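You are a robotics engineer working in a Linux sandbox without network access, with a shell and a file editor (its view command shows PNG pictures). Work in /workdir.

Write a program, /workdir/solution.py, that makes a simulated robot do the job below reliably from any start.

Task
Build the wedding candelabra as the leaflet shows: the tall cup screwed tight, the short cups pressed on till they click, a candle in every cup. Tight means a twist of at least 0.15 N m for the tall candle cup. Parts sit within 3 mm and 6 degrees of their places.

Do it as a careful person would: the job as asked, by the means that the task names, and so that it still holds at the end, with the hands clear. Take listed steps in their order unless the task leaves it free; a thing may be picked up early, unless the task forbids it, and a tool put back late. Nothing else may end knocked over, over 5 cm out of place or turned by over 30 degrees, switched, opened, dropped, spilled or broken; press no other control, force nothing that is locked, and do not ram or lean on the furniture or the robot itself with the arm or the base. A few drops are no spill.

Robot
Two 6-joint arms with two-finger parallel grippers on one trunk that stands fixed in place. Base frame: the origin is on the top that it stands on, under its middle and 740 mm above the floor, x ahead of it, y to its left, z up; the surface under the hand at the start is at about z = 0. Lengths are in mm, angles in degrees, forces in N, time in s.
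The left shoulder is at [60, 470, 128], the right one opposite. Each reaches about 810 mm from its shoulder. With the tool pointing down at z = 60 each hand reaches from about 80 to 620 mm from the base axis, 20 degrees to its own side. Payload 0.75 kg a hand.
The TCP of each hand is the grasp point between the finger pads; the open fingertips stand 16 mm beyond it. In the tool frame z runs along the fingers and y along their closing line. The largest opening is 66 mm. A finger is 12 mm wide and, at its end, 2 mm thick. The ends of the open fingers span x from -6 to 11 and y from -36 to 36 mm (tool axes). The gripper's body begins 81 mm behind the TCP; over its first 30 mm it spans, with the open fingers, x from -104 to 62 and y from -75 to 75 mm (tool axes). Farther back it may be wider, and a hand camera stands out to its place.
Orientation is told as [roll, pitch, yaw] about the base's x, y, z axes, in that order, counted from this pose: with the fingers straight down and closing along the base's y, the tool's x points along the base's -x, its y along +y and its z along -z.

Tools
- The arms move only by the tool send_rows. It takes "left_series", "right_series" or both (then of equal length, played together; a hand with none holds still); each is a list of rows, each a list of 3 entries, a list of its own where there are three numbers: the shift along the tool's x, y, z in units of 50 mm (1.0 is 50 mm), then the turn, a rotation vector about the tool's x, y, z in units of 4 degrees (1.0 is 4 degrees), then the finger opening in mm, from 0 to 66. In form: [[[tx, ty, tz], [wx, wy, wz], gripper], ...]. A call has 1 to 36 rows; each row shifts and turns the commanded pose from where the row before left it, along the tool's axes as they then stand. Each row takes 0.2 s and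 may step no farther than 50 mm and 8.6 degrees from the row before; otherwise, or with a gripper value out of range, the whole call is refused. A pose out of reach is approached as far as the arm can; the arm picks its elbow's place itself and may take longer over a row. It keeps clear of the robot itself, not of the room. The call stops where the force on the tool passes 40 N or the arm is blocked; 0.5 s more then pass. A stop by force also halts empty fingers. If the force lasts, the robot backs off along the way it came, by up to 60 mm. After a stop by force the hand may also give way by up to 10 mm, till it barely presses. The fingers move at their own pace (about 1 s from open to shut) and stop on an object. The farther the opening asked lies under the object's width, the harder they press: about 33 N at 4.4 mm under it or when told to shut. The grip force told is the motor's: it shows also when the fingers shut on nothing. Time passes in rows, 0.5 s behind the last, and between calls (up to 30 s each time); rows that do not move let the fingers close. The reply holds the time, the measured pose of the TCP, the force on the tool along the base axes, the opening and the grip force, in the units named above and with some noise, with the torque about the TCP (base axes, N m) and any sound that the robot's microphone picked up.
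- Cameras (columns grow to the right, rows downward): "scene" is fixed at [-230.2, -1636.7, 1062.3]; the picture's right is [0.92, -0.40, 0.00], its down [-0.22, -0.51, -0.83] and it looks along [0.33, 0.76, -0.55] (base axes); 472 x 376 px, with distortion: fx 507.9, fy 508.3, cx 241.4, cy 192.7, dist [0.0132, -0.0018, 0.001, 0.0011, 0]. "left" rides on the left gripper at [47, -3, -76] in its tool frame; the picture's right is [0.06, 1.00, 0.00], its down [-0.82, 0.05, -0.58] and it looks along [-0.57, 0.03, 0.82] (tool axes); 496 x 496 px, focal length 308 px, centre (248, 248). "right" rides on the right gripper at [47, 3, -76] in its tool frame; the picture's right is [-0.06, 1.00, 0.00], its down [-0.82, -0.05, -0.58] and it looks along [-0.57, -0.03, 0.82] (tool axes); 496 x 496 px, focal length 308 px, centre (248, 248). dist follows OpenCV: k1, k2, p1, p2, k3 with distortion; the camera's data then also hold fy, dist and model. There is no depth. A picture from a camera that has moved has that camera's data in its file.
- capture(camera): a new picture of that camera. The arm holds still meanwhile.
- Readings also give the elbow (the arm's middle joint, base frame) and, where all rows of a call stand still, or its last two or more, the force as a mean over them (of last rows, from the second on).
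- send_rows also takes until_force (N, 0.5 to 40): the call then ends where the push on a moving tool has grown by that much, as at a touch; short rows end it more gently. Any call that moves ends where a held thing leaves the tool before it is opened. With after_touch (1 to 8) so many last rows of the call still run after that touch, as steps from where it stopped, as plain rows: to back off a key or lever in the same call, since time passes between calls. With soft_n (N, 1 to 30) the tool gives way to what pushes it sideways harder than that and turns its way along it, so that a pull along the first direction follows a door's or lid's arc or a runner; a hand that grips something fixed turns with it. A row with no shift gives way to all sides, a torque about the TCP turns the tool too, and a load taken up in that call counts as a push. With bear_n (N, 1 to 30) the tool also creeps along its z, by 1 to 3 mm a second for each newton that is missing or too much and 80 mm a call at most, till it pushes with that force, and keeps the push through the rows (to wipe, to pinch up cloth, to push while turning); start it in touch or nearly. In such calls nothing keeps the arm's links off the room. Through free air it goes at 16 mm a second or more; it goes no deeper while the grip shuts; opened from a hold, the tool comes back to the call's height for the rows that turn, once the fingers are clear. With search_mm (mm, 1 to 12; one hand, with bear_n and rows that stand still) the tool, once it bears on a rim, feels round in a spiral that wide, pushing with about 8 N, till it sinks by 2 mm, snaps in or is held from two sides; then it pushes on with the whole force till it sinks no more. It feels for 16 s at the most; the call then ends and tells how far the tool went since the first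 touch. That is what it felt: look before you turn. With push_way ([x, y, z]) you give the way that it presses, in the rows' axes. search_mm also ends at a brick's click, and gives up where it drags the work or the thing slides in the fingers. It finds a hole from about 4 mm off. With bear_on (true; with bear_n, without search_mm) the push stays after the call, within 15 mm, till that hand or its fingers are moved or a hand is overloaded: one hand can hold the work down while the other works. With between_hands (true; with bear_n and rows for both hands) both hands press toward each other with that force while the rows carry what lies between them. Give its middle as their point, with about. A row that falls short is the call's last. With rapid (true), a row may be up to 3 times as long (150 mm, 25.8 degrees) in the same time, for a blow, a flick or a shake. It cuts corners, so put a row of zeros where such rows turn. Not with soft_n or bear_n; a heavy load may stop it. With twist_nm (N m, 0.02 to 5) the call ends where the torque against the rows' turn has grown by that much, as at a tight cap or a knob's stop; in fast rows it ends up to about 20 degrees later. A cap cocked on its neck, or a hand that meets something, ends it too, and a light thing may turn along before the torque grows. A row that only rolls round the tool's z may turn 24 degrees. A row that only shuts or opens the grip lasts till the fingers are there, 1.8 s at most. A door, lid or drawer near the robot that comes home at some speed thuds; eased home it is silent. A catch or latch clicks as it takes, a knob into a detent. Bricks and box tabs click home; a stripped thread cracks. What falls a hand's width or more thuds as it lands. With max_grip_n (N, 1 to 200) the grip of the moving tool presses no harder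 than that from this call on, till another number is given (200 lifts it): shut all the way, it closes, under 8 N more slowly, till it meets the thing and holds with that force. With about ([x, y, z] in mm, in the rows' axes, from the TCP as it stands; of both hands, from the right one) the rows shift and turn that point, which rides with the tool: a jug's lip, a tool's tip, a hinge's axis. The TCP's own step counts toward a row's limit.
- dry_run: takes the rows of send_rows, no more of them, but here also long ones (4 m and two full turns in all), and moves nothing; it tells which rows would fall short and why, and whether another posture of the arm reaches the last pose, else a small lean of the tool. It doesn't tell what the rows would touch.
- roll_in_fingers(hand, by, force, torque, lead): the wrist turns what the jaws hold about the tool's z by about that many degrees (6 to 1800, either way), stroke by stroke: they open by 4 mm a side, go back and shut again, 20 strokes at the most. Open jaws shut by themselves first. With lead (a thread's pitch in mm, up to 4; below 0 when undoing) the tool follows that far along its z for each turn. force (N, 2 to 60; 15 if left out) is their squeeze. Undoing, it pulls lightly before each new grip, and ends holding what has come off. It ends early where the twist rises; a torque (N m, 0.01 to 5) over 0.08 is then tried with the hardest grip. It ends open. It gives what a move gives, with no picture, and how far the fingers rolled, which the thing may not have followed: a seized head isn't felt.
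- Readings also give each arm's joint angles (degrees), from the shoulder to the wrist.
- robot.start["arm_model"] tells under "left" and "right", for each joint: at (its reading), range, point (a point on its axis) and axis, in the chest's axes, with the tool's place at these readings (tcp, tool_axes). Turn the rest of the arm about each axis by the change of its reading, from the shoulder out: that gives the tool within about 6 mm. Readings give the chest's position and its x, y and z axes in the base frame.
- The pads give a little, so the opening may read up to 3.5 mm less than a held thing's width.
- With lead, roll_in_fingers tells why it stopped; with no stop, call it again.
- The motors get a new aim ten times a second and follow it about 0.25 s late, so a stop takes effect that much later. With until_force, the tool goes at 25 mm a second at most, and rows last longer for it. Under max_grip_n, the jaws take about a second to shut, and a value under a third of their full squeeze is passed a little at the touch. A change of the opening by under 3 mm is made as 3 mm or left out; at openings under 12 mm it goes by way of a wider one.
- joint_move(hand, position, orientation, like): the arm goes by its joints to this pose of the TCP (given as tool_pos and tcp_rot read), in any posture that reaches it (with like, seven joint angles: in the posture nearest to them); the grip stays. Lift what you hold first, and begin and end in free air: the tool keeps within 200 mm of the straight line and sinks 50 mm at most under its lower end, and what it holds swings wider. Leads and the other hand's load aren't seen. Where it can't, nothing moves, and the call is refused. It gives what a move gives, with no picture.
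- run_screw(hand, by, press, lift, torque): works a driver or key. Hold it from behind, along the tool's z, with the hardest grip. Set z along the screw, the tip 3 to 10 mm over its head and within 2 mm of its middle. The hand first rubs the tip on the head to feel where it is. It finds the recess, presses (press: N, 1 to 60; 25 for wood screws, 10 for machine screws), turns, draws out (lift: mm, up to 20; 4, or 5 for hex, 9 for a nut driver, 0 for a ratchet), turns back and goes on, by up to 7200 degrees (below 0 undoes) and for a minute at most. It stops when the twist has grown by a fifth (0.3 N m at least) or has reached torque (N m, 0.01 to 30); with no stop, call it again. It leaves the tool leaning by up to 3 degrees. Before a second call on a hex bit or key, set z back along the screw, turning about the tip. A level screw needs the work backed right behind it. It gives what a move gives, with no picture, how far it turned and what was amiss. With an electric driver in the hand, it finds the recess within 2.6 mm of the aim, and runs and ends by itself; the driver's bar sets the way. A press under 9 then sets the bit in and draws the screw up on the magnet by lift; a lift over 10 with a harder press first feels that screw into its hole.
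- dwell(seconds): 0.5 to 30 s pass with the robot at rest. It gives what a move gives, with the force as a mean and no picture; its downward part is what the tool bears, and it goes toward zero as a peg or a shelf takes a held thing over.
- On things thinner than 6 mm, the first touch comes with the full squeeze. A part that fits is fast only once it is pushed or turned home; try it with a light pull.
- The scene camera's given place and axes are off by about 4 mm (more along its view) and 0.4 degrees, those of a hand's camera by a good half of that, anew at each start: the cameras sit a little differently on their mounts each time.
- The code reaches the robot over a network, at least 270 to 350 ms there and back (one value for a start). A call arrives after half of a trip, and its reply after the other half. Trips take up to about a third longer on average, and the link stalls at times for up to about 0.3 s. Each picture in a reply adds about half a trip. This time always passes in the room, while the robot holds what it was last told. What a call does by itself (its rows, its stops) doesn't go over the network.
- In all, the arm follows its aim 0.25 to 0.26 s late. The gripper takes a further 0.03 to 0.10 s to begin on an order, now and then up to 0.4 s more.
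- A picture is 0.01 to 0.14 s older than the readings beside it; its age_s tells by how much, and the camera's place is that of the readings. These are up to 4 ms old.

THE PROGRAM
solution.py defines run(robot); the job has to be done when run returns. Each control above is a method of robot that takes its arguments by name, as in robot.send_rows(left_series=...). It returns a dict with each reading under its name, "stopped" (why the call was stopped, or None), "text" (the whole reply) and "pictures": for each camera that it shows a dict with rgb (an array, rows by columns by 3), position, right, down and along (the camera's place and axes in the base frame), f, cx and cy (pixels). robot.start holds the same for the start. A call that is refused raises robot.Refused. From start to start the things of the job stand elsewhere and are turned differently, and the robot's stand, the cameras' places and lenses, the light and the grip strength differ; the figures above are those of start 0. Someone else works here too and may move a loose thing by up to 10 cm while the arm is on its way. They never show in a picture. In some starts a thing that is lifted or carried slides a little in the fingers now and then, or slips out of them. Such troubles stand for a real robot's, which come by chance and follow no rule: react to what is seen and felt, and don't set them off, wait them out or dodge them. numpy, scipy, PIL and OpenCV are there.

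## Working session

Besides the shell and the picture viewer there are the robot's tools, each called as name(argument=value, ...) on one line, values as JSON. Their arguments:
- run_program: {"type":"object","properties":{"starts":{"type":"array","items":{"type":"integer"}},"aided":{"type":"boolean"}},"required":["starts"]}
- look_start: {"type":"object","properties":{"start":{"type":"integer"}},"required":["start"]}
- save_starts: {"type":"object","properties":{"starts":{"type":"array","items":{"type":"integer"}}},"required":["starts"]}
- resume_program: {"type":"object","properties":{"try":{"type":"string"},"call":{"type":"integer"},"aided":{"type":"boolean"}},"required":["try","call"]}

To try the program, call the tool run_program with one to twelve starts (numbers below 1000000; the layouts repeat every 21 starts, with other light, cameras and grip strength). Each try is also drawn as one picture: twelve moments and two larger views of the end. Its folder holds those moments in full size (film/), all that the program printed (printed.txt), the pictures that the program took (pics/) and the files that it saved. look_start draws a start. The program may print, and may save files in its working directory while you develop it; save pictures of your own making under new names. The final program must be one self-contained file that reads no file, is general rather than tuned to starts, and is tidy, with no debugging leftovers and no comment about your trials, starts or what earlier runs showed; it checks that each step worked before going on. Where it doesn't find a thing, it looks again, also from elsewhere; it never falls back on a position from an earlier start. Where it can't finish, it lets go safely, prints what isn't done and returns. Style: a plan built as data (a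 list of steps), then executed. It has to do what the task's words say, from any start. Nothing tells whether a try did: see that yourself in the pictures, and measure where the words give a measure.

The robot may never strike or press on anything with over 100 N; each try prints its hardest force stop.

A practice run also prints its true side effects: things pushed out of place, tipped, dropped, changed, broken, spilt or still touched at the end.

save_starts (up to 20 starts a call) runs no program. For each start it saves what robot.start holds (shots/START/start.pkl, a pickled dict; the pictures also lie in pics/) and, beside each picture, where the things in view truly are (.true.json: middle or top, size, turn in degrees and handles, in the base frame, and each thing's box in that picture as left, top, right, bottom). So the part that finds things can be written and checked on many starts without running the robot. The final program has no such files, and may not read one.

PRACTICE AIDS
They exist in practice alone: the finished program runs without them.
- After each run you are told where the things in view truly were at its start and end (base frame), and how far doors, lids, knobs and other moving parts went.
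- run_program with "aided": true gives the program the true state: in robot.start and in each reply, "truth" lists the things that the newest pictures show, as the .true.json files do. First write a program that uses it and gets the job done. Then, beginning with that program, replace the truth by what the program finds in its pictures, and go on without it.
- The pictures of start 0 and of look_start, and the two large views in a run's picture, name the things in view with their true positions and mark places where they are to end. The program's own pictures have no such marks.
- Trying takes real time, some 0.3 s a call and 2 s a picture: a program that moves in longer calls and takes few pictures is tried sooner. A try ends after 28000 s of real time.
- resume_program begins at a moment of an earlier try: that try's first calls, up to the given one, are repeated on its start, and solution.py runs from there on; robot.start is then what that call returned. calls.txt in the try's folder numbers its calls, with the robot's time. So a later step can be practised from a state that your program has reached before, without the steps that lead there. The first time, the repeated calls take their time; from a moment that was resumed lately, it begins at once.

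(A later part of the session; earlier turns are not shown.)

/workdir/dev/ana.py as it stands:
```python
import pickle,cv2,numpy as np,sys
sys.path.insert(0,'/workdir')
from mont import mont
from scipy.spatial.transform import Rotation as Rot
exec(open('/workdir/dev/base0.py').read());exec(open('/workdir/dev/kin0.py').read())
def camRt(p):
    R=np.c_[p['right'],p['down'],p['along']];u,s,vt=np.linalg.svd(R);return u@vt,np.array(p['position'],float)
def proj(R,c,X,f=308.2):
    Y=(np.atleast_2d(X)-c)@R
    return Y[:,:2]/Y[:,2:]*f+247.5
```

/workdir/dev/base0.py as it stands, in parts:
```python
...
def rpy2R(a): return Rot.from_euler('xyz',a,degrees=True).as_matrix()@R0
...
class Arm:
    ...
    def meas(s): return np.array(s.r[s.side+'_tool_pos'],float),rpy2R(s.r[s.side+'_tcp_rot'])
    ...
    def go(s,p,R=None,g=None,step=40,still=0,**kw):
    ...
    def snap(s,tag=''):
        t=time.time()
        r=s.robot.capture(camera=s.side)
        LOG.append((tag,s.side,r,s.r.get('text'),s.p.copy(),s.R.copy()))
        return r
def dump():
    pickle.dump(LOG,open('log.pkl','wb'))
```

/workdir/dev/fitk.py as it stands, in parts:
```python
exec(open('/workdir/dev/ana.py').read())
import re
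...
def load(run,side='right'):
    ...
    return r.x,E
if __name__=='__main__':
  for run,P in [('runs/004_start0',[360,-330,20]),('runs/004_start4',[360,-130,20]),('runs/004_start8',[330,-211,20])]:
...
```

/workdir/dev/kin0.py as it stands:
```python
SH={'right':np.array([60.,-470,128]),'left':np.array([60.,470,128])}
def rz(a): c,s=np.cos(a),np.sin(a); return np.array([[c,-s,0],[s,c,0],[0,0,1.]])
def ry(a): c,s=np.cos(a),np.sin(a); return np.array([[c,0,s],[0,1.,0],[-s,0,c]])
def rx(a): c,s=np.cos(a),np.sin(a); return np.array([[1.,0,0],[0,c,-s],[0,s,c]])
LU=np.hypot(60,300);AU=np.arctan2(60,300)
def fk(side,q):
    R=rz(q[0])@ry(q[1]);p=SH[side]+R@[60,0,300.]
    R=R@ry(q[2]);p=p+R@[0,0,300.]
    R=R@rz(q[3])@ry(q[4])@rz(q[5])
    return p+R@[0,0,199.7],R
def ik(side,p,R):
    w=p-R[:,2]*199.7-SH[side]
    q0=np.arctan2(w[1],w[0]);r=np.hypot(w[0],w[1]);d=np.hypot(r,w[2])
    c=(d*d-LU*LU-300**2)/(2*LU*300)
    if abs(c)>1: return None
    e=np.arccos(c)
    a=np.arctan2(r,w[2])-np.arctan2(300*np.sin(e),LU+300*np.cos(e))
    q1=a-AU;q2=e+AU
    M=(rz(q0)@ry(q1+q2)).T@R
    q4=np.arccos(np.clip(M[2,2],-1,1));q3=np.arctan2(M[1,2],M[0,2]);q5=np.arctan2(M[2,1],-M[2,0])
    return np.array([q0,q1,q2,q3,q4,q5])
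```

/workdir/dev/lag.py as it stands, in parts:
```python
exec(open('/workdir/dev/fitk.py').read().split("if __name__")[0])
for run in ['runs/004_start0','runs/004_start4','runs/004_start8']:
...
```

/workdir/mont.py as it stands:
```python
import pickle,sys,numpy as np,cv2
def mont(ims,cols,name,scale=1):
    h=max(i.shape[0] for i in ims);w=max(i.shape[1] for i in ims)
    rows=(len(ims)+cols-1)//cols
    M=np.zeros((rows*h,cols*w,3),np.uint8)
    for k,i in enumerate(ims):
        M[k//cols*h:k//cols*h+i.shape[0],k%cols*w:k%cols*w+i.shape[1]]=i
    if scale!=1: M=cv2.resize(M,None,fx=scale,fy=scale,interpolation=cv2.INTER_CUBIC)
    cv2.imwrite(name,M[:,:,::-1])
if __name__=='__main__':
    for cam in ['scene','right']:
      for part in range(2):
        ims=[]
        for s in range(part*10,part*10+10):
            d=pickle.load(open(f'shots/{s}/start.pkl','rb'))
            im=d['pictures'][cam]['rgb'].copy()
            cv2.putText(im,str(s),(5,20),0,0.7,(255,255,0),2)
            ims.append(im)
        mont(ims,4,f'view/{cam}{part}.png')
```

run_program(starts=[4])

```text
start 4: the program ran to its end; ended at 150 s after 81 calls; force stops 0; side effects: none; picture: runs/005_start4/film.png
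truly, at the start (base frame, mm): marble plinth middle [360.0, -130.0, 58.0], turned -90.0 degrees; rose ring middle [455.0, -315.0, 19.0], turned -90.0 degrees; candelabra column middle [397.0, -509.0, 28.0], turned -35.0 degrees; candelabra crosspiece middle [276.0, -319.0, 18.0], turned -33.0 degrees; drip dish middle [324.0, -1.0, 7.0], turned 52.0 degrees; drip dish middle [209.0, -90.0, 7.0], turned -21.0 degrees; drip dish middle [558.0, 169.0, 7.0], turned 0.0 degrees; drip dish middle [144.0, 127.0, 7.0], turned 85.0 degrees; dinner candle middle [431.0, -3.0, 63.0], turned -88.0 degrees; dinner candle middle [430.0, 47.0, 63.0], turned -88.0 degrees; dinner candle middle [428.0, 97.0, 63.0], turned -88.0 degrees; dinner candle middle [427.0, 147.0, 63.0], turned -88.0 degrees; dinner candle middle [425.0, 197.0, 63.0], turned -88.0 degrees; tall candle cup middle [193.0, -541.0, 30.0], turned 100.0 degrees; short candle cup middle [136.0, -29.0, 20.0], turned 95.0 degrees; short candle cup middle [474.0, -158.0, 20.0], turned -59.0 degrees
truly, at the end (base frame, mm): marble plinth middle [360.0, -130.0, 58.0], turned -90.0 degrees; rose ring middle [455.0, -315.0, 19.0], turned -90.0 degrees; candelabra column middle [397.0, -509.0, 28.0], turned -35.0 degrees; candelabra crosspiece middle [276.0, -319.0, 18.0], turned -33.0 degrees; drip dish middle [324.0, -1.0, 7.0], turned 52.0 degrees; drip dish middle [209.0, -90.0, 7.0], turned -21.0 degrees; drip dish middle [558.0, 169.0, 7.0], turned 0.0 degrees; drip dish middle [144.0, 127.0, 7.0], turned 85.0 degrees; dinner candle middle [431.0, -3.0, 63.0], turned -88.0 degrees; dinner candle middle [430.0, 47.0, 63.0], turned -88.0 degrees; dinner candle middle [428.0, 97.0, 63.0], turned -88.0 degrees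; dinner candle middle [427.0, 147.0, 63.0], turned -88.0 degrees; dinner candle middle [425.0, 197.0, 63.0], turned -88.0 degrees; tall candle cup middle [193.0, -541.0, 30.0], turned 100.0 degrees; short candle cup middle [136.0, -29.0, 20.0], turned 95.0 degrees; short candle cup middle [474.0, -158.0, 20.0], turned -59.0 degrees
```

```bash
cd /workdir; cat runs/005*/out.txt
```

```text
[40, 40, 0] [ 3.5  1.3 -7.4] [ 0.21 -1.6   0.82  0.04 -0.43  0.21] [3.7, 4.9, 1.5] 6.5
   dwell [ 2.2  0.2 -8. ] [ 0.18 -1.27  0.25  0.04 -0.18  0.18] [4.1, 5.1, 1.2] 8.9
   dwell [ 2.   0.1 -7.9] [ 0.17 -1.23  0.21  0.04 -0.18  0.17] [4.1, 3.6, 0.9] 11.3
   dwell [ 1.8 -0.1 -7.7] [ 0.17 -1.1   0.06  0.05 -0.07  0.17] [3.4, 3.3, 1.1] 13.7
[-40, -40, 0] [-1.9 -2.3  3.3] [-0.04  0.83 -0.53  0.12 -0.01 -0.05] [-2.8, -3.9, -2.2] 16.6
   dwell [-0.7 -1.5  3.9] [ 0.01  0.63 -0.13  0.12 -0.1   0.  ] [-4.2, -3.4, -2.8] 18.9
   dwell [-0.4 -1.3  4.1] [ 0.02  0.57 -0.    0.12 -0.17  0.01] [-3.0, -3.1, -2.2] 21.3
   dwell [ 0.1 -1.2  4. ] [ 0.06  0.48  0.09  0.12 -0.18 -0.04] [-3.3, -2.8, -0.6] 23.7
[40, -40, 0] [ 0.5 -0.9  3.2] [ 0.08  0.31  0.18  0.11 -0.2   0.07] [-1.7, -3.4, -0.8] 26.7
   dwell [ 0.3 -0.6  3.4] [ 0.03  0.29  0.24  0.12 -0.24  0.02] [-1.3, -1.9, -1.0] 29.1
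   dwell [ 0.3 -0.4  3.4] [ 0.01  0.26  0.28  0.11 -0.25  0.11] [-1.4, -1.7, -0.9] 31.4
   dwell [ 0.3 -0.2  3.3] [-0.01  0.23  0.3   0.11 -0.24  0.09] [-0.8, -1.8, -0.3] 33.8
[-40, 40, 0] [0.2 3.8 0.4] [-0.37 -0.72  1.09  0.09 -0.57 -0.37] [2.4, 3.4, 2.4] 36.8
   dwell [ 0.5  3.1 -0.2] [-0.27 -0.74  0.99  0.08 -0.56 -0.28] [2.7, 3.2, 1.2] 39.1
   dwell [ 0.4  2.9 -0.4] [-0.26 -0.7   0.9   0.08 -0.51 -0.27] [1.9, 1.4, 0.5] 41.5
   dwell [ 0.4  2.6 -0.6] [-0.24 -0.65  0.8   0.08 -0.45 -0.24] [0.8, 2.9, 1.2] 43.9
[0, 0, 40] [1.7 0.4 0.5] [ 0.1  -0.7   1.07  0.07 -0.98  0.1 ] [3.5, 3.7, 1.6] 46.5
   dwell [ 1.8  0.2 -0.9] [ 0.13 -0.7   0.8   0.07 -0.71  0.13] [3.5, 3.9, 1.3] 48.9
   dwell [ 1.6  0.  -1.1] [ 0.13 -0.64  0.69  0.07 -0.65  0.12] [2.9, 3.3, 1.5] 51.2
   dwell [ 1.5 -0.1 -1.2] [ 0.13 -0.62  0.63  0.07 -0.62  0.12] [2.5, 1.8, 0.9] 53.6
[0, 0, -30] [-0.3 -1.8 -8.3] [ 0.07 -0.59 -0.77  0.15  0.25  0.06] [-0.9, -1.5, -2.3] 56.2
   dwell [-0.1 -1.5 -6.6] [ 0.06 -0.56 -0.48  0.15  0.04  0.05] [-0.8, -1.9, -2.9] 58.6
   dwell [-0.2 -1.2 -5.7] [ 0.06 -0.5  -0.39  0.06 -0.01  0.06] [-0.5, -0.2, -2.3] 61.1
   dwell [-0.1 -0.8 -5.2] [ 0.03 -0.5  -0.3   0.06 -0.    0.03] [0.5, -0.8, -2.5] 63.4
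[0, 0, 40] [1.4 0.7 1.9] [ 0.04 -0.41  0.93  0.09 -0.73  0.03] [2.4, 2.5, 2.1] 66.0
   dwell [0.9 0.7 0.2] [-0.01 -0.43  0.64  0.08 -0.51 -0.02] [3.0, 2.3, 1.6] 68.4
   dwell [ 0.7  0.6 -0.1] [-0.02 -0.39  0.53  0.09 -0.44  0.07] [2.0, 2.7, 0.8] 70.8
   dwell [ 0.6  0.5 -0.3] [-0.03 -0.37  0.46  0.09 -0.39  0.07] [2.0, 2.2, 0.5] 73.2
[40, 40, 0] [ 2.7  2.1 -7.2] [ 0.02 -1.61  0.88  0.14 -0.48  0.01] [4.3, 5.4, 0.5] 76.2
   dither [ 1.   0.4 -0.3] [ 0.11 -0.19  0.21 -0.1  -0.01  0.12] [1.6, 1.3, 1.0] 80.0
   dwell [ 0.8  0.3 -0.5] [ 0.1  -0.22  0.21 -0.11 -0.09  0.11] [1.6, 1.0, -0.1] 82.3
[-40, -40, 0] [-1.5 -1.6  2.6] [ 0.04  0.68 -0.44 -0.09  0.07  0.04] [-3.5, -4.8, -2.9] 85.3
   dither [ 0.7 -0.2 -3.7] [ 0.2  -0.52  0.02 -0.23 -0.09  0.11] [-3.2, -2.0, -2.5] 89.0
   dwell [ 0.7  0.  -3.3] [ 0.18 -0.48  0.03 -0.22 -0.05  0.09] [-1.5, -2.3, -2.8] 91.3
[40, -40, 0] [ 2.4 -0.9 -2.4] [ 0.38 -0.49  0.23 -0.12 -0.13  0.49] [-0.1, 0.0, 0.7] 94.3
   dither [-0.1 -0.6 -3.8] [ 0.06 -0.3  -0.31 -0.02  0.11  0.06] [-2.5, -2.8, -3.3] 97.9
   dwell [ 0.2 -0.2 -3. ] [ 0.05 -0.31 -0.14 -0.02  0.05  0.05] [-2.1, -1.6, -2.4] 100.3
[-40, 40, 0] [ 0.3  2.4 -2.3] [-0.17 -0.91  0.83 -0.04 -0.62 -0.17] [3.1, 3.7, 2.0] 103.2
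   dither [-0.7 -0.2 -1.7] [ 0.   -0.17 -0.08 -0.12 -0.14 -0.09] [-3.1, -2.3, -2.8] 106.9
   dwell [-0.2 -0.1 -1.2] [-0.   -0.18  0.02 -0.02 -0.14 -0.1 ] [-1.4, -2.4, -2.3] 109.2
[0, 0, 40] [1.  1.3 4.2] [-0.02 -0.2   1.09  0.01 -0.79 -0.12] [1.1, 2.5, 1.2] 111.8
   dither [ 0.9  0.6 -0.1] [ 0.04 -0.35  0.47 -0.01 -0.32 -0.06] [1.1, 0.5, -0.5] 115.6
   dwell [0.8 0.6 0. ] [ 0.08 -0.33  0.46 -0.11 -0.33 -0.01] [1.5, 0.3, 0.1] 117.9
[0, 0, -30] [-0.2 -0.3 -4.2] [ 0.02 -0.4  -0.24 -0.03  0.05 -0.08] [-1.7, -2.4, -3.2] 120.7
   dither [-0.3  0.1 -3.2] [ 0.02 -0.29 -0.21 -0.12  0.1  -0.07] [-0.6, 0.3, -0.7] 124.4
   dwell [-0.2  0.2 -2.8] [ 0.02 -0.31 -0.1  -0.12  0.02 -0.07] [0.1, 0.3, -1.4] 126.8
top [-0.9 -0.3 -3.6] [-0.   -0.21 -0.39 -0.13  0.01 -0.11] [-2.5, -2.7, -3.4] 128.5
down [-0.7  0.2  0. ] [-0.03 -0.29  0.41 -0.13 -0.61 -0.14] [-0.5, -1.1, -1.2] 129.5
down [0.7 1.5 2.7] [-0.02 -0.28  0.91 -0.09 -0.52 -0.13] [3.0, 3.1, 3.1] 130.6
down [0.8 1.2 2.3] [ 0.02 -0.38  0.97 -0.11 -0.69 -0.08] [2.1, 2.9, 2.9] 131.7
down [1.1 1.5 2.7] [ 0.02 -0.32  0.97 -0.09 -0.54 -0.08] [2.4, 3.0, 3.6] 132.7
down [1.  1.5 2.8] [ 0.01 -0.3   0.96 -0.09 -0.55 -0.09] [2.0, 2.7, 2.8] 133.8
down [1.3 1.4 2.8] [ 0.05 -0.39  1.08 -0.1  -0.68 -0.15] [2.8, 2.8, 2.2] 134.9
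down [0.9 1.1 1.2] [ 0.04 -0.35  0.72 -0.11 -0.46 -0.16] [2.6, 3.1, 2.3] 135.9
down [0.8 1.1 1.2] [ 0.03 -0.34  0.7  -0.11 -0.46 -0.17] [2.8, 2.7, 3.1] 137.0
down [1.  1.1 1. ] [ 0.05 -0.43  0.79 -0.11 -0.56 -0.14] [2.8, 3.1, 1.8] 138.1
down [0.7 1.3 1.4] [ 0.   -0.34  0.75 -0.11 -0.5  -0.2 ] [1.9, 3.2, 1.8] 139.1
down [0.9 0.8 0.5] [ 0.07 -0.3   0.51 -0.11 -0.31 -0.13] [1.9, 3.4, 1.9] 140.2
down [1.1 1.4 1.7] [ 0.03 -0.33  0.79 -0.1  -0.45 -0.16] [2.9, 1.6, 2.8] 141.3
down [1.1 1.1 2.6] [ 0.06 -0.2   0.78 -0.09 -0.47 -0.14] [1.5, 2.1, 2.5] 142.4
down [1.4 1.5 2.8] [ 0.09 -0.22  0.85 -0.19 -0.41 -0.09] [1.9, 1.5, 3.5] 143.5
down [1.1 1.2 3. ] [ 0.09 -0.13  0.76 -0.19 -0.42 -0.09] [1.9, 2.7, 2.6] 144.6
down [1.2 1.1 2.9] [ 0.11 -0.12  0.73 -0.19 -0.39 -0.07] [2.8, 1.6, 2.7] 145.7
down [1.3 1.1 3.8] [ 0.12 -0.05  0.79 -0.18 -0.44 -0.06] [1.3, 2.6, 3.2] 146.8
down [0.9 0.7 2.8] [ 0.12 -0.08  0.66 -0.2  -0.46 -0.06] [2.5, 2.4, 2.6] 147.8
down [0.9 0.6 3.2] [ 0.13  0.01  0.6  -0.19 -0.4  -0.05] [2.0, 2.7, 2.1] 149.0
down [0.8 0.5 3.4] [ 0.13  0.05  0.58 -0.19 -0.42 -0.05] [1.6, 3.0, 2.0] 150.0
```

```bash
cd /workdir
cat > dev/exp1.py <<'E'
def grav(q):
    R=ry(q[1]);e=R@[60,0,300.];R3=ry(q[1]+q[2]);f=R3[:,2];R4=R3@rz(q[3]);t=(R4@ry(q[4]))[:,2]
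    z=np.array([0,0,1.]);w=f*300
    m2=(0.8*e/2+.8*(e+w/2)+1.0*(e+w+t*80))[0];m3=(.8*w/2+1.0*(w+t*80))[0]
    T=np.cross(t*80,-z)
    return np.array([0,m2,m3,T@f,T@R4[:,1],0])/1000
OFF=np.array([0.06,1.51,-0.92,-1.63,1.34,-2.38]);GS=np.array([0,-1.01,0.32,-6.31,1.5,0])
def err(q): return np.radians(OFF+GS*grav(q))
def toread(p,R):
    q=ik('right',np.array(p,float),R);return fk('right',q-err(q-err(q)))
def totrue(p,R):
    q=ik('right',p,R);return fk('right',q+err(q))
def servo(a,p,R,g=None,n=3,step=40):
    p,R=toread(p,R);a.go(p,R,g,still=2,step=step)
    for i in range(n):
        m,Rm=a.meas()
        if np.linalg.norm(m-p)<.7: break
        a.go(a.p+(p-m)*.8,Rot.from_rotvec(Rot.from_matrix(R@Rm.T).as_rotvec()*.5).as_matrix()@a.R,still=1)
def tool(yaw,tilt=0): return rz(np.radians(yaw))@rpy2R([0,-tilt,0])
def run(robot):
    f=open('out.txt','w');np.set_printoptions(suppress=True,linewidth=200)
    a=Arm(robot,'right');b=Arm(robot,'left')
    b.go([250,250,260],tool(-60,20))
    def up(z=220):
        a.go([a.p[0],a.p[1],max(z,a.p[2])])
    def view(tag,X,yaw,tilt,back,z):
        R=tool(yaw,tilt);d=np.array([np.cos(np.radians(yaw)),np.sin(np.radians(yaw)),0]);p=np.array([*X,z])-d*back
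        up(170);a.go([p[0],p[1],max(170,z)],R);servo(a,p,R,n=0);a.snap(tag)
    view('post',(360,-130),48,-10,10,150)
    view('post',(360,-130),48,45,60,110)
    view('post',(360,-130),0,45,70,70)
    view('ring',(455,-315),20,-15,30,110)
    view('ring',(455,-315),-10,45,110,70)
    view('cross',(276,-319),30,-15,10,110)
    view('cross',(276,-319),12,0,0,40)
    view('cross',(276+85*.839,-319-85*.545),-33,0,-20,70)
    view('cross',(276+85*.839,-319-85*.545),57,45,45,35)
    view('cross',(276,-319),57+45,45,120,50)
    view('col',(397,-509),-7,-15,10,85)
    view('col',(397,-509),-7,45,50,35)
    view('tall',(193,-541),-30,-15,10,90)
    view('dish',(209,-90),70,-15,10,45)
    view('dish',(209,-90),70,45,55,28)
    view('short',(136,-29),80,-15,10,70)
    view('short',(136,-29),100,45,45,28)
    view('candle',(431,-3),52,45,60,110)
    view('candle',(431,-3),52,15,20,150)
    up()
    def show(tag,X,z,yaw):
        R=tool(yaw);a.go([*X,200],R,g=66);servo(a,[*X,z+30],R);servo(a,[*X,z],R,step=10);a.snap(tag+' open')
        a.g=0;a.r=robot.send_rows(right_series=[[[0,0,0],[0,0,0],0]]*2,max_grip_n=20);print(tag,a.r['right_finger_gap'],a.r['right_finger_force'],totrue(*a.meas())[0],file=f)
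        a.snap(tag+' shut');up(200);a.snap(tag+' held')
        a.go([290,-90,220],tool(110+90-180));b.go([260,-5,205],tool(-70,55),still=2);b.snap(tag+' side')
        b.go([240,50,205],tool(-70,55))
        a.go([290,-90,220],tool(110));b.go([262,-10,205],tool(-70,55),still=2);b.snap(tag+' side2')
        b.go([240,50,205],tool(-70,55))
        a.go([290,-90,220],tool(95,80));b.go([262,-10,205],tool(-70,70),still=2);b.snap(tag+' bottom')
        b.go([240,50,205],tool(-70,55))
        a.go([290,-90,220],R);a.go([*X,200],R);servo(a,[*X,z+10],R);servo(a,[*X,z],R,step=5,n=1);a.go(a.p,g=66,still=3);up(200)
    show('col',(397,-509),42,-7)
    show('tall',(193,-541),48,-30)
    show('short',(136,-29),28,80)
    show('dish',(209,-90),19,70)
    dump()
E
cat dev/base0.py dev/kin0.py dev/exp1.py > solution.py
```

```text
(no output)
```

run_program(starts=[4], aided=true)

```text
start 4: the program ran to its end; ended at 370 s after 219 calls; force stops 0; side effects: none; picture: runs/006_start4/film.png
truly, at the start (base frame, mm): marble plinth middle [360.0, -130.0, 58.0], turned -90.0 degrees; rose ring middle [455.0, -315.0, 19.0], turned -90.0 degrees; candelabra column middle [397.0, -509.0, 28.0], turned -35.0 degrees; candelabra crosspiece middle [276.0, -319.0, 18.0], turned -33.0 degrees; drip dish middle [324.0, -1.0, 7.0], turned 52.0 degrees; drip dish middle [209.0, -90.0, 7.0], turned -21.0 degrees; drip dish middle [558.0, 169.0, 7.0], turned 0.0 degrees; drip dish middle [144.0, 127.0, 7.0], turned 85.0 degrees; dinner candle middle [431.0, -3.0, 63.0], turned -88.0 degrees; dinner candle middle [430.0, 47.0, 63.0], turned -88.0 degrees; dinner candle middle [428.0, 97.0, 63.0], turned -88.0 degrees; dinner candle middle [427.0, 147.0,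 63.0], turned -88.0 degrees; dinner candle middle [425.0, 197.0, 63.0], turned -88.0 degrees; tall candle cup middle [193.0, -541.0, 30.0], turned 100.0 degrees; short candle cup middle [136.0, -29.0, 20.0], turned 95.0 degrees; short candle cup middle [474.0, -158.0, 20.0], turned -59.0 degrees
truly, at the end (base frame, mm): marble plinth middle [360.0, -130.0, 58.0], turned -90.0 degrees; rose ring middle [455.0, -315.0, 19.0], turned -90.0 degrees; candelabra column middle [443.0, -451.0, 28.0], turned -35.0 degrees; candelabra crosspiece middle [276.0, -319.0, 18.0], turned -33.0 degrees; drip dish middle [324.0, -1.0, 7.0], turned 52.0 degrees; drip dish middle [213.0, -83.0, 7.0], turned -22.0 degrees; drip dish middle [558.0, 169.0, 7.0], turned 0.0 degrees; drip dish middle [144.0, 127.0, 7.0], turned 85.0 degrees; dinner candle middle [431.0, -3.0, 63.0], turned -88.0 degrees; dinner candle middle [430.0, 47.0, 63.0], turned -88.0 degrees; dinner candle middle [428.0, 97.0, 63.0], turned -88.0 degrees; dinner candle middle [427.0, 147.0, 63.0], turned -88.0 degrees; dinner candle middle [425.0, 197.0, 63.0], turned -88.0 degrees; tall candle cup middle [202.0, -537.0, 30.0], turned 108.0 degrees; short candle cup middle [137.0, -24.0, 20.0], turned 96.0 degrees; short candle cup middle [474.0, -158.0, 20.0], turned -59.0 degrees
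```

```bash
cd /workdir; cat runs/006*/out.txt; python3 - <<'E'
exec(open('dev/ana.py').read())
L=pickle.load(open('runs/006_start4/log.pkl','rb'))
ims=[]
for k,l in enumerate(L):
    im=l[2]['pictures'][l[1]]['rgb'][::-1,::-1].copy();cv2.putText(im,f'{k} {l[0]}',(5,490),0,0.6,(255,255,0),2);ims.append(im)
mont(ims[:12],4,'view/a.png');mont(ims[12:19],4,'view/b.png');mont(ims[19:31],4,'view/c.png');mont(ims[31:],4,'view/d.png')
E
```

```text
col 0.0 26.1 [ 396.38879084 -509.16136166   40.33736051]
tall 28.5 18.3 [ 192.15409    -540.48214129   45.65911755]
short 27.8 20.0 [136.13107296 -29.78310217  25.64919252]
dish 52.2 19.4 [209.28473256 -92.07082277  17.05411205]
```

View /workdir/view/a.png

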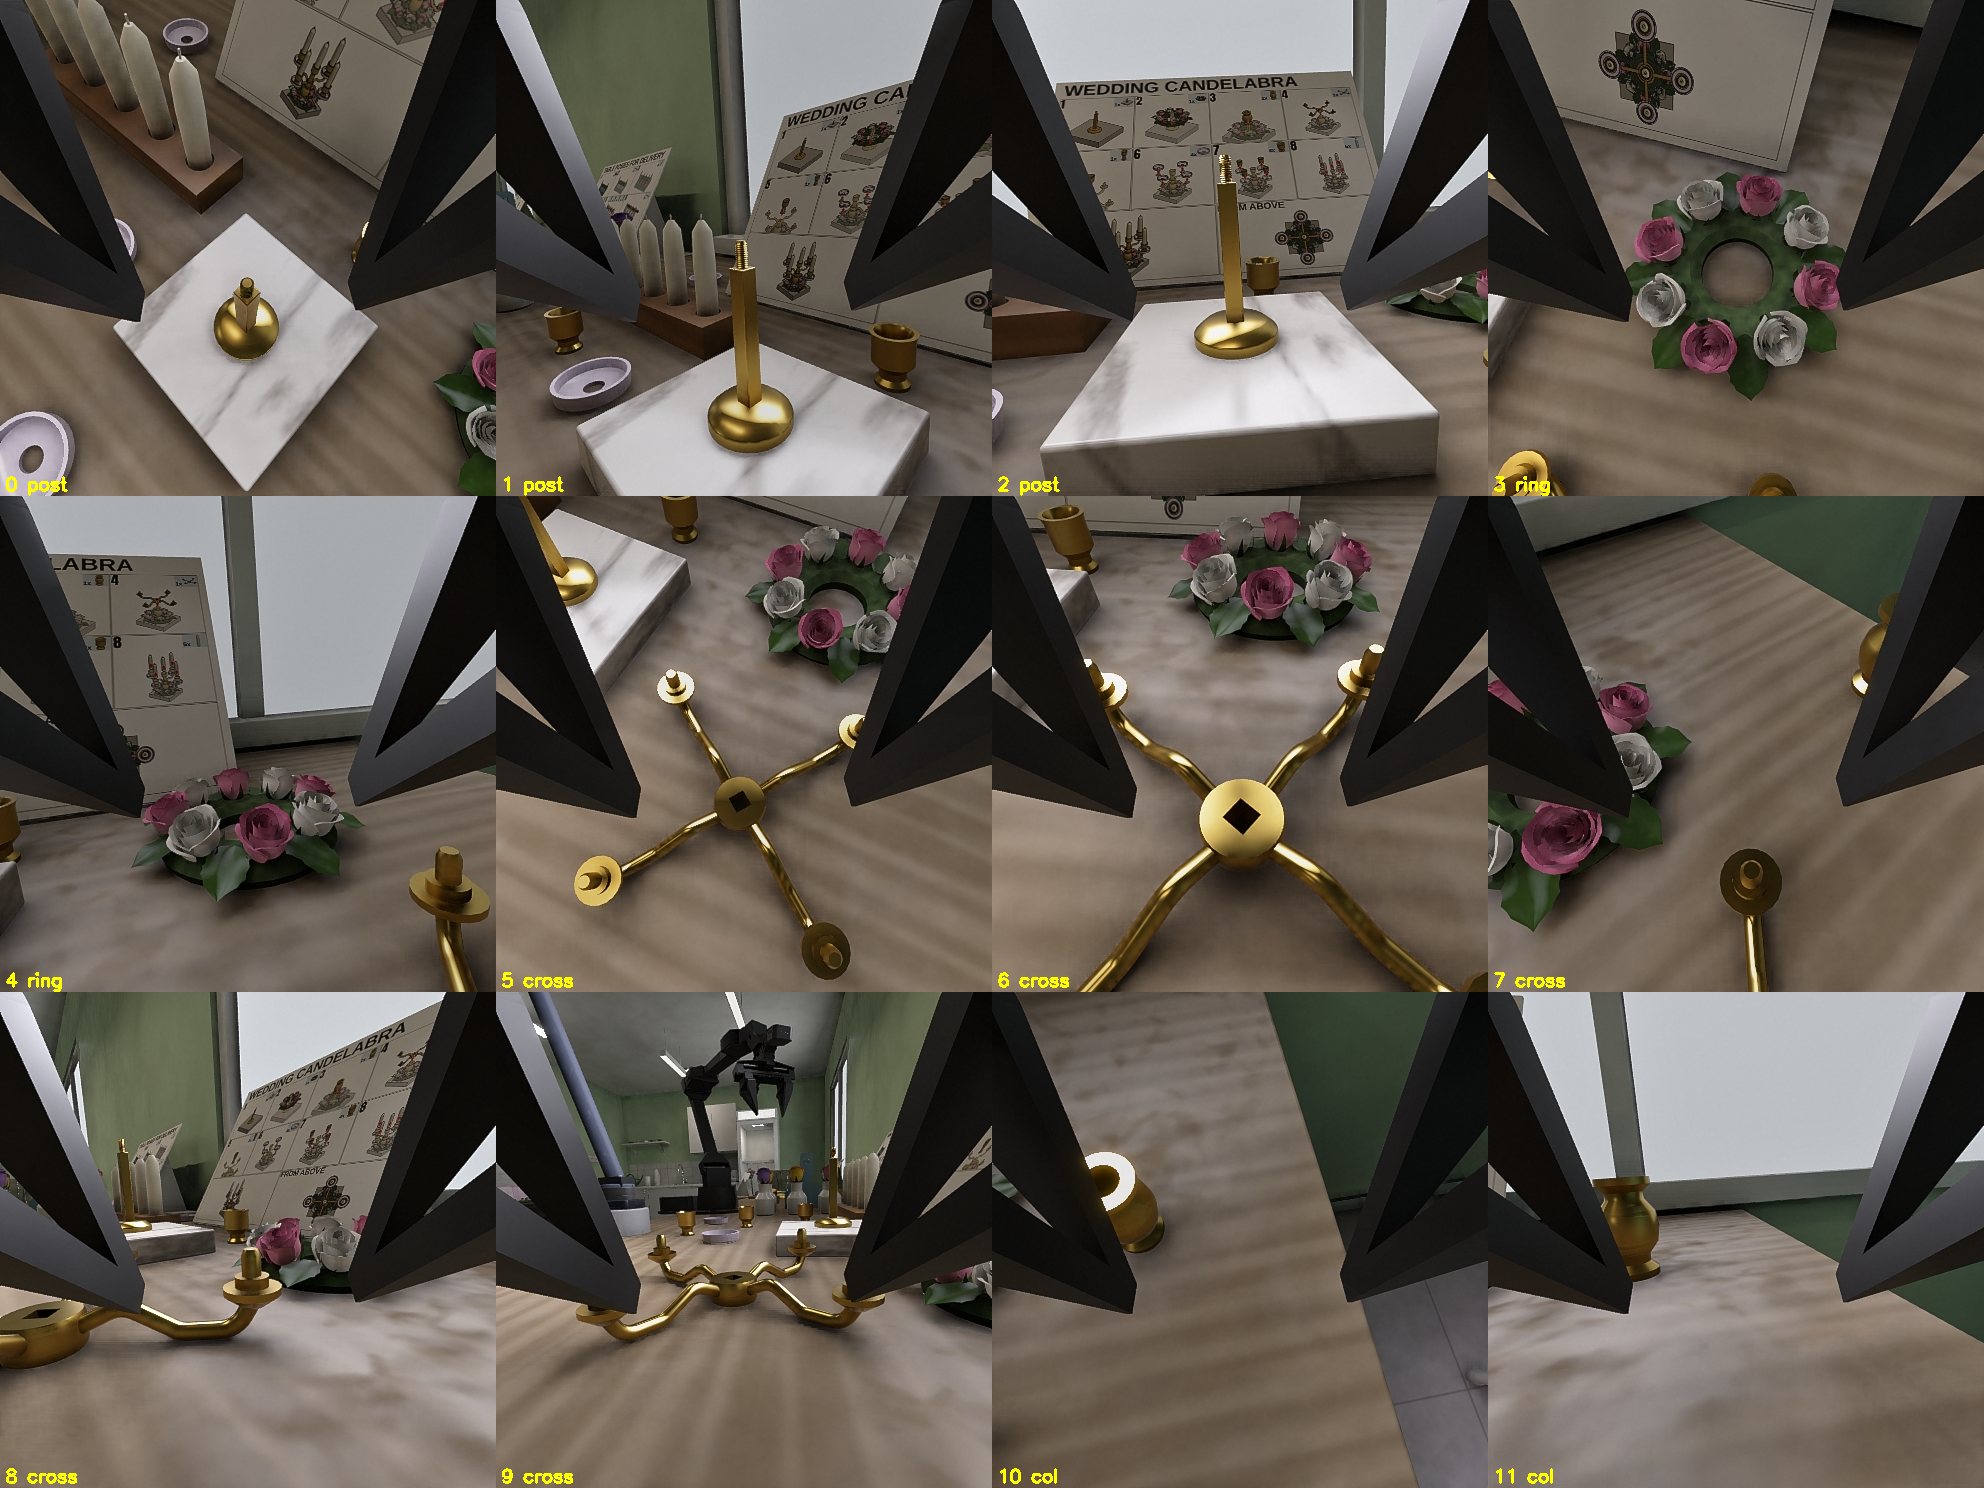

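View /workdir/view/b.png

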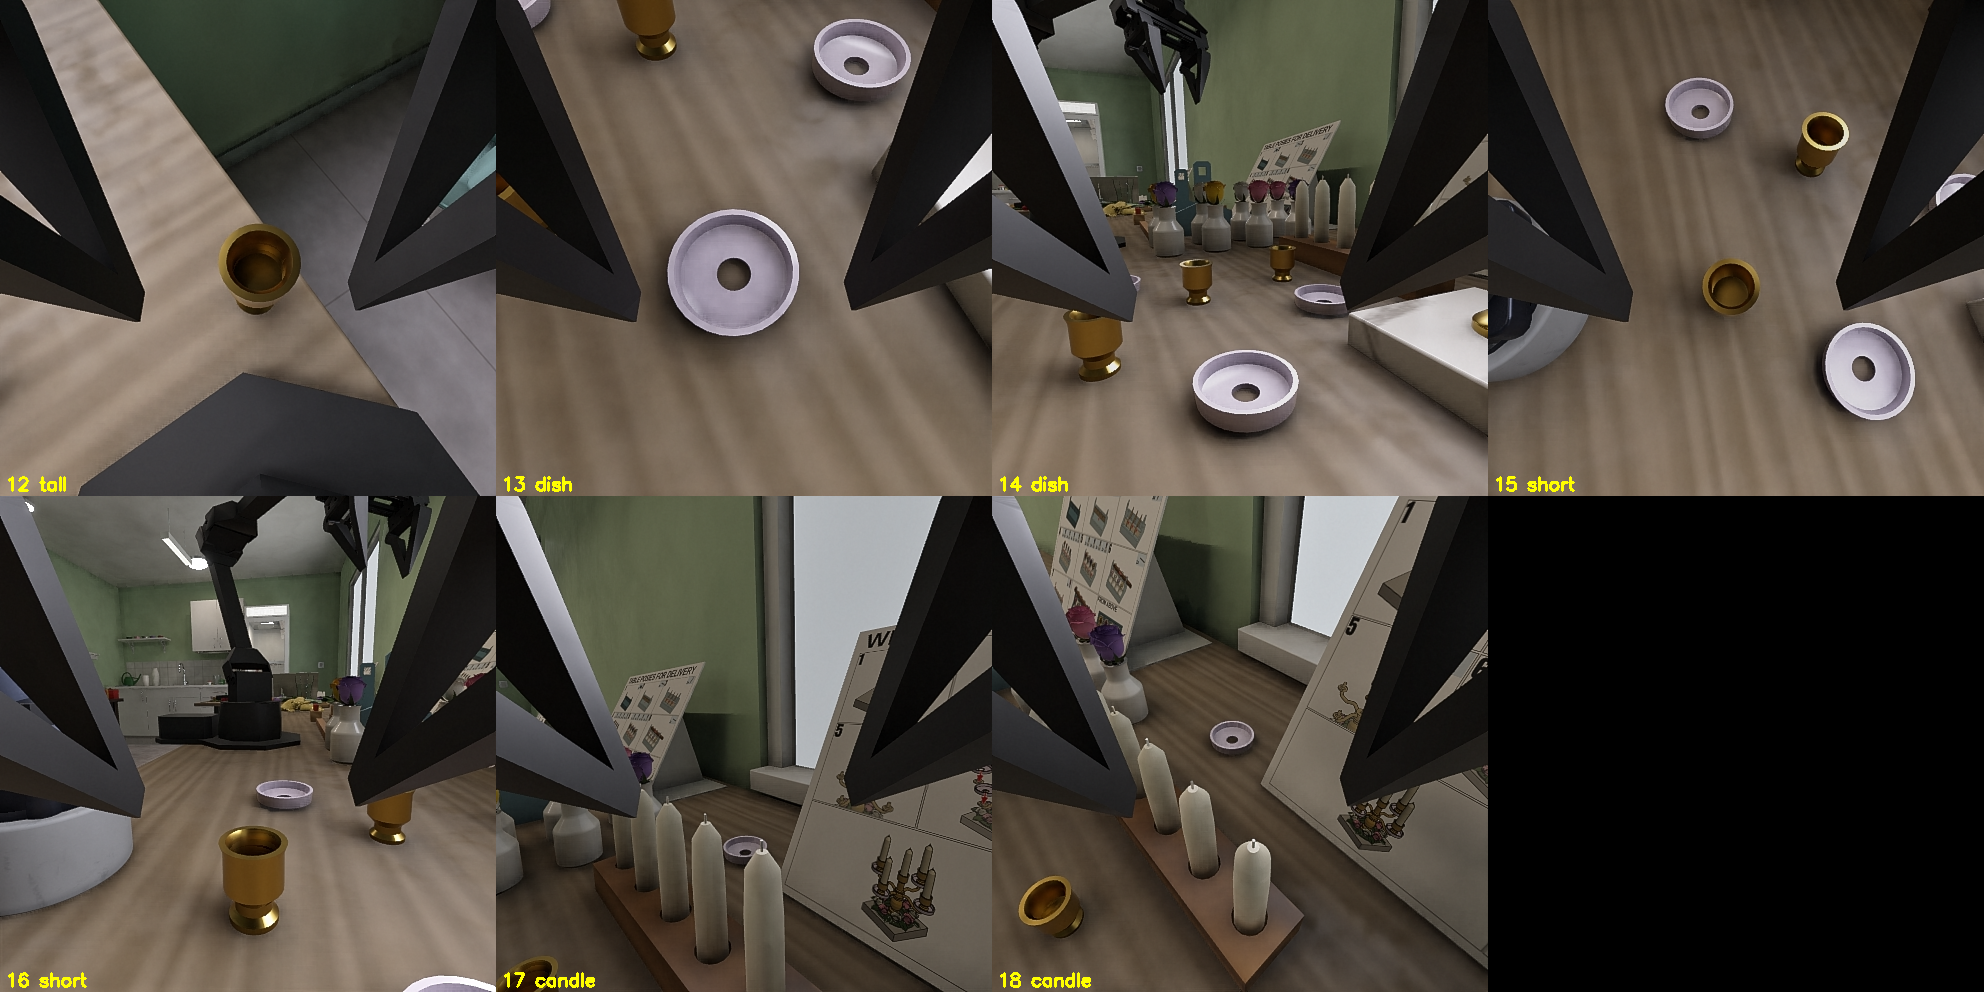

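```bash
cd /workdir; python3 - <<'E'
exec(open('dev/ana.py').read())
L=pickle.load(open('runs/006_start4/log.pkl','rb'))
ims=[]
for k,l in enumerate(L):
    im=l[2]['pictures'][l[1]]['rgb'][::-1,::-1].copy();cv2.putText(im,f'{k} {l[0]}',(5,490),0,0.6,(255,255,0),2);ims.append(im)
mont([ims[k] for k in (27,28,29,30,33,34,35,36,39,40,41,42)],4,'view/c.png')
E
```

```text
(no output)
```

View /workdir/view/c.png

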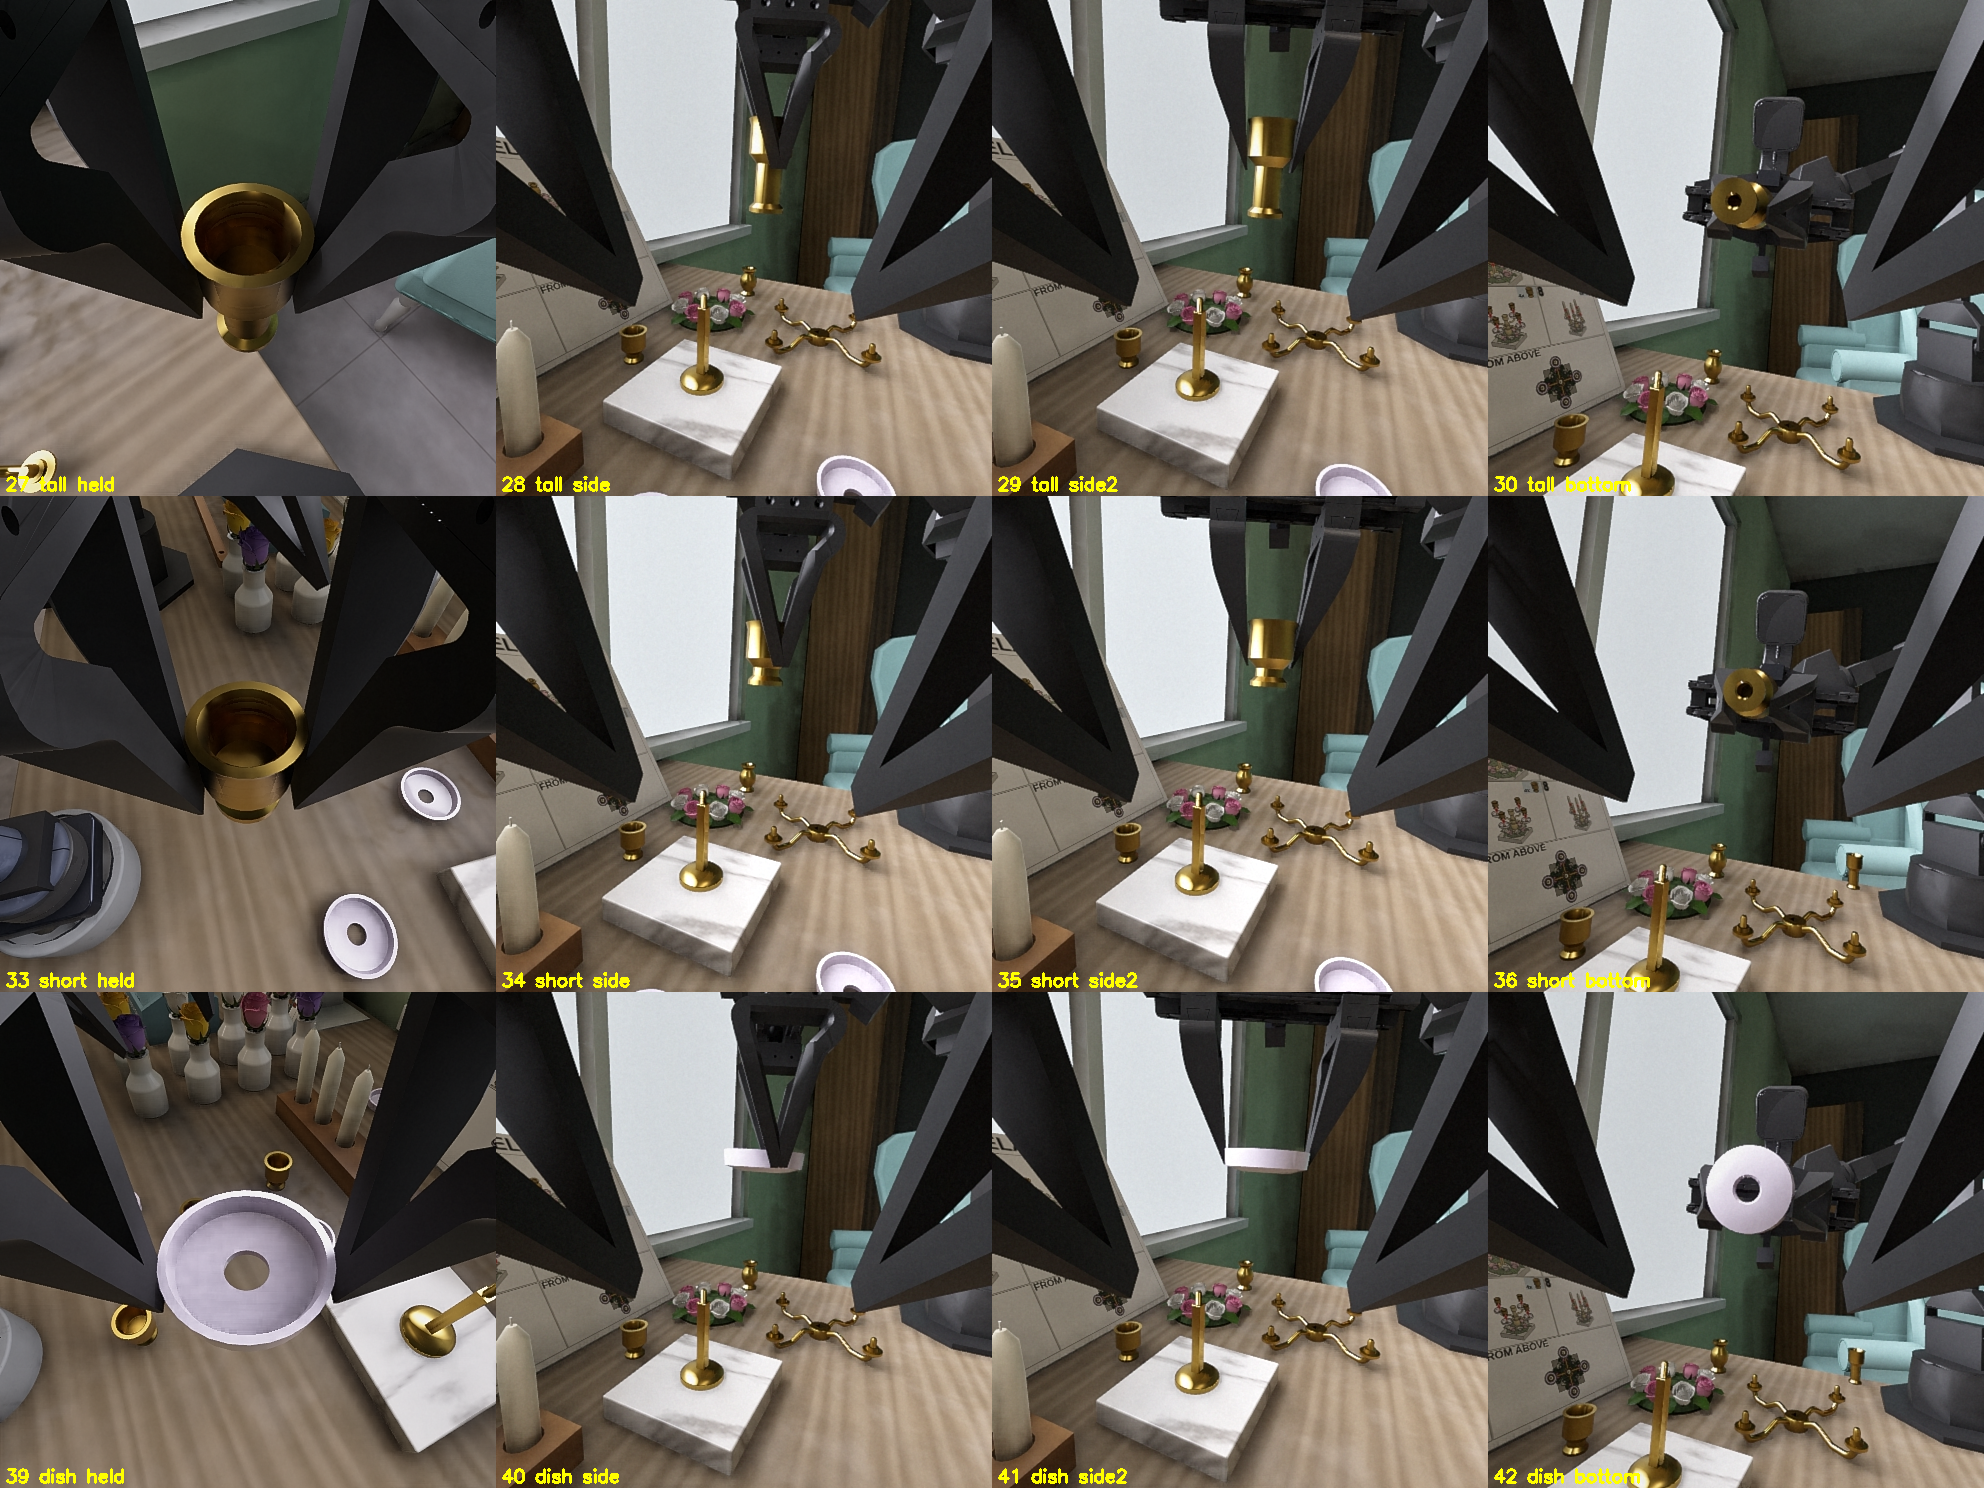

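```bash
cd /workdir; cat > dev/rect.py <<'E'
exec(open('/workdir/dev/fitk.py').read().split("if __name__")[0])
OFF=np.array([0.06,1.51,-0.92,-1.63,1.34,-2.38]);GS=np.array([0,-1.01,0.32,-6.31,1.5,0]);MT=np.array([-2.15,-0.39,2.02,-0.02,0.16,-0.05])
RM=Rot.from_matrix([[-0.0595,-0.8167,-0.574],[0.9982,-0.0489,-0.0339],[-0.0003,-0.575,0.8181]]).as_matrix();TM=np.array([47.36,2.72,-76.68])
def truecam(p):
    R,c=camRt(p);Rt=R@RM.T;q=ik('right',c-Rt@TM,Rt);P,Rt=fk('right',q+np.radians(OFF+GS*grav(q)))
    return Rt@Rot.from_rotvec(MT[3:],degrees=True).as_matrix()@RM,P+Rt@(TM+MT[:3])
def rect(im,R,c,O,U,V,ur,vr,s,grid=5,gam=.7):
    u=np.arange(ur[0],ur[1],1/s);v=np.arange(vr[1],vr[0],-1/s);uu,vv=np.meshgrid(u,v)
    X=O+uu[...,None]*U+vv[...,None]*V;m=proj(R,c,X.reshape(-1,3)).reshape(*uu.shape,2).astype(np.float32)
    o=cv2.remap(im,m[...,0],m[...,1],cv2.INTER_CUBIC);o=np.uint8(255*(o/255)**gam);g=o.copy()
    for a in range(-200,300,grid):
        x=int(round((a-ur[0])*s));y=int(round((vr[1]-a)*s))
        cv2.line(g,(x,0),(x,2000),(0,255,255),1);cv2.line(g,(0,y),(2000,y),(0,255,255),1)
    o=cv2.addWeighted(o,.8,g,.2,0)
    for a in range(-200,300,grid*2):
        x=int(round((a-ur[0])*s));y=int(round((vr[1]-a)*s))
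        cv2.putText(o,str(a),(x+1,12),0,.4,(255,0,0));cv2.putText(o,str(a),(0,y-1),0,.4,(255,0,0))
    return o
def side(l,X,ur,vr,s,U=None):
    p=l[2]['pictures']['right'];R,c=truecam(p);O=np.array([*X,0.]);d=O-c
    if U is None: U=np.array([d[1],-d[0],0]);U/=np.linalg.norm(U)
    print('cam',c.round(1),np.hypot(*d[:2]).round(1))
    return rect(p['rgb'],R,c,O,np.array(U),np.array([0,0,1.]),ur,vr,s)
def top(l,X,z,r,s,yaw=0):
    p=l[2]['pictures']['right'];R,c=truecam(p)
    return rect(p['rgb'],R,c,np.array([*X,z]),rz(np.radians(yaw))[:,0],rz(np.radians(yaw))[:,1],(-r,r),(-r,r),s)
E
python3 - <<'E'
exec(open('dev/rect.py').read())
L=pickle.load(open('runs/006_start4/log.pkl','rb'))
e=np.array([np.cos(np.radians(-33)),np.sin(np.radians(-33)),0])
a=[side(L[2],(360,-130),(-25,25),(15,125),7),side(L[1],(360,-130),(-25,25),(15,125),7),side(L[17],(431,-3),(-20,20),(15,125),7),side(L[11],(443,-451),(-25,25),(-5,65),11)]
b=[side(L[8],(276,-319),(-10,105),(-8,45),9,e),side(L[16],(136,-29),(-22,22),(-6,47),9)]
a=np.hstack([x[:770] for x in a]);b=np.hstack([x[:475] for x in b])
mont([a,b],1,'view/a.png');im=cv2.imread('view/a.png');cv2.imwrite('view/a.png',im[:1250])
E
```

```text
cam [ 206.3 -126.8   97.6] 153.7
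cam [ 262.3 -234.1  136.2] 142.7
cam [ 334.9 -110.6  195.6] 144.3
cam [ 266.  -490.3   57.1] 181.3
cam [ 276.7 -469.3   60.6] 150.3
cam [ 154.2 -156.1  107.9] 128.4
```

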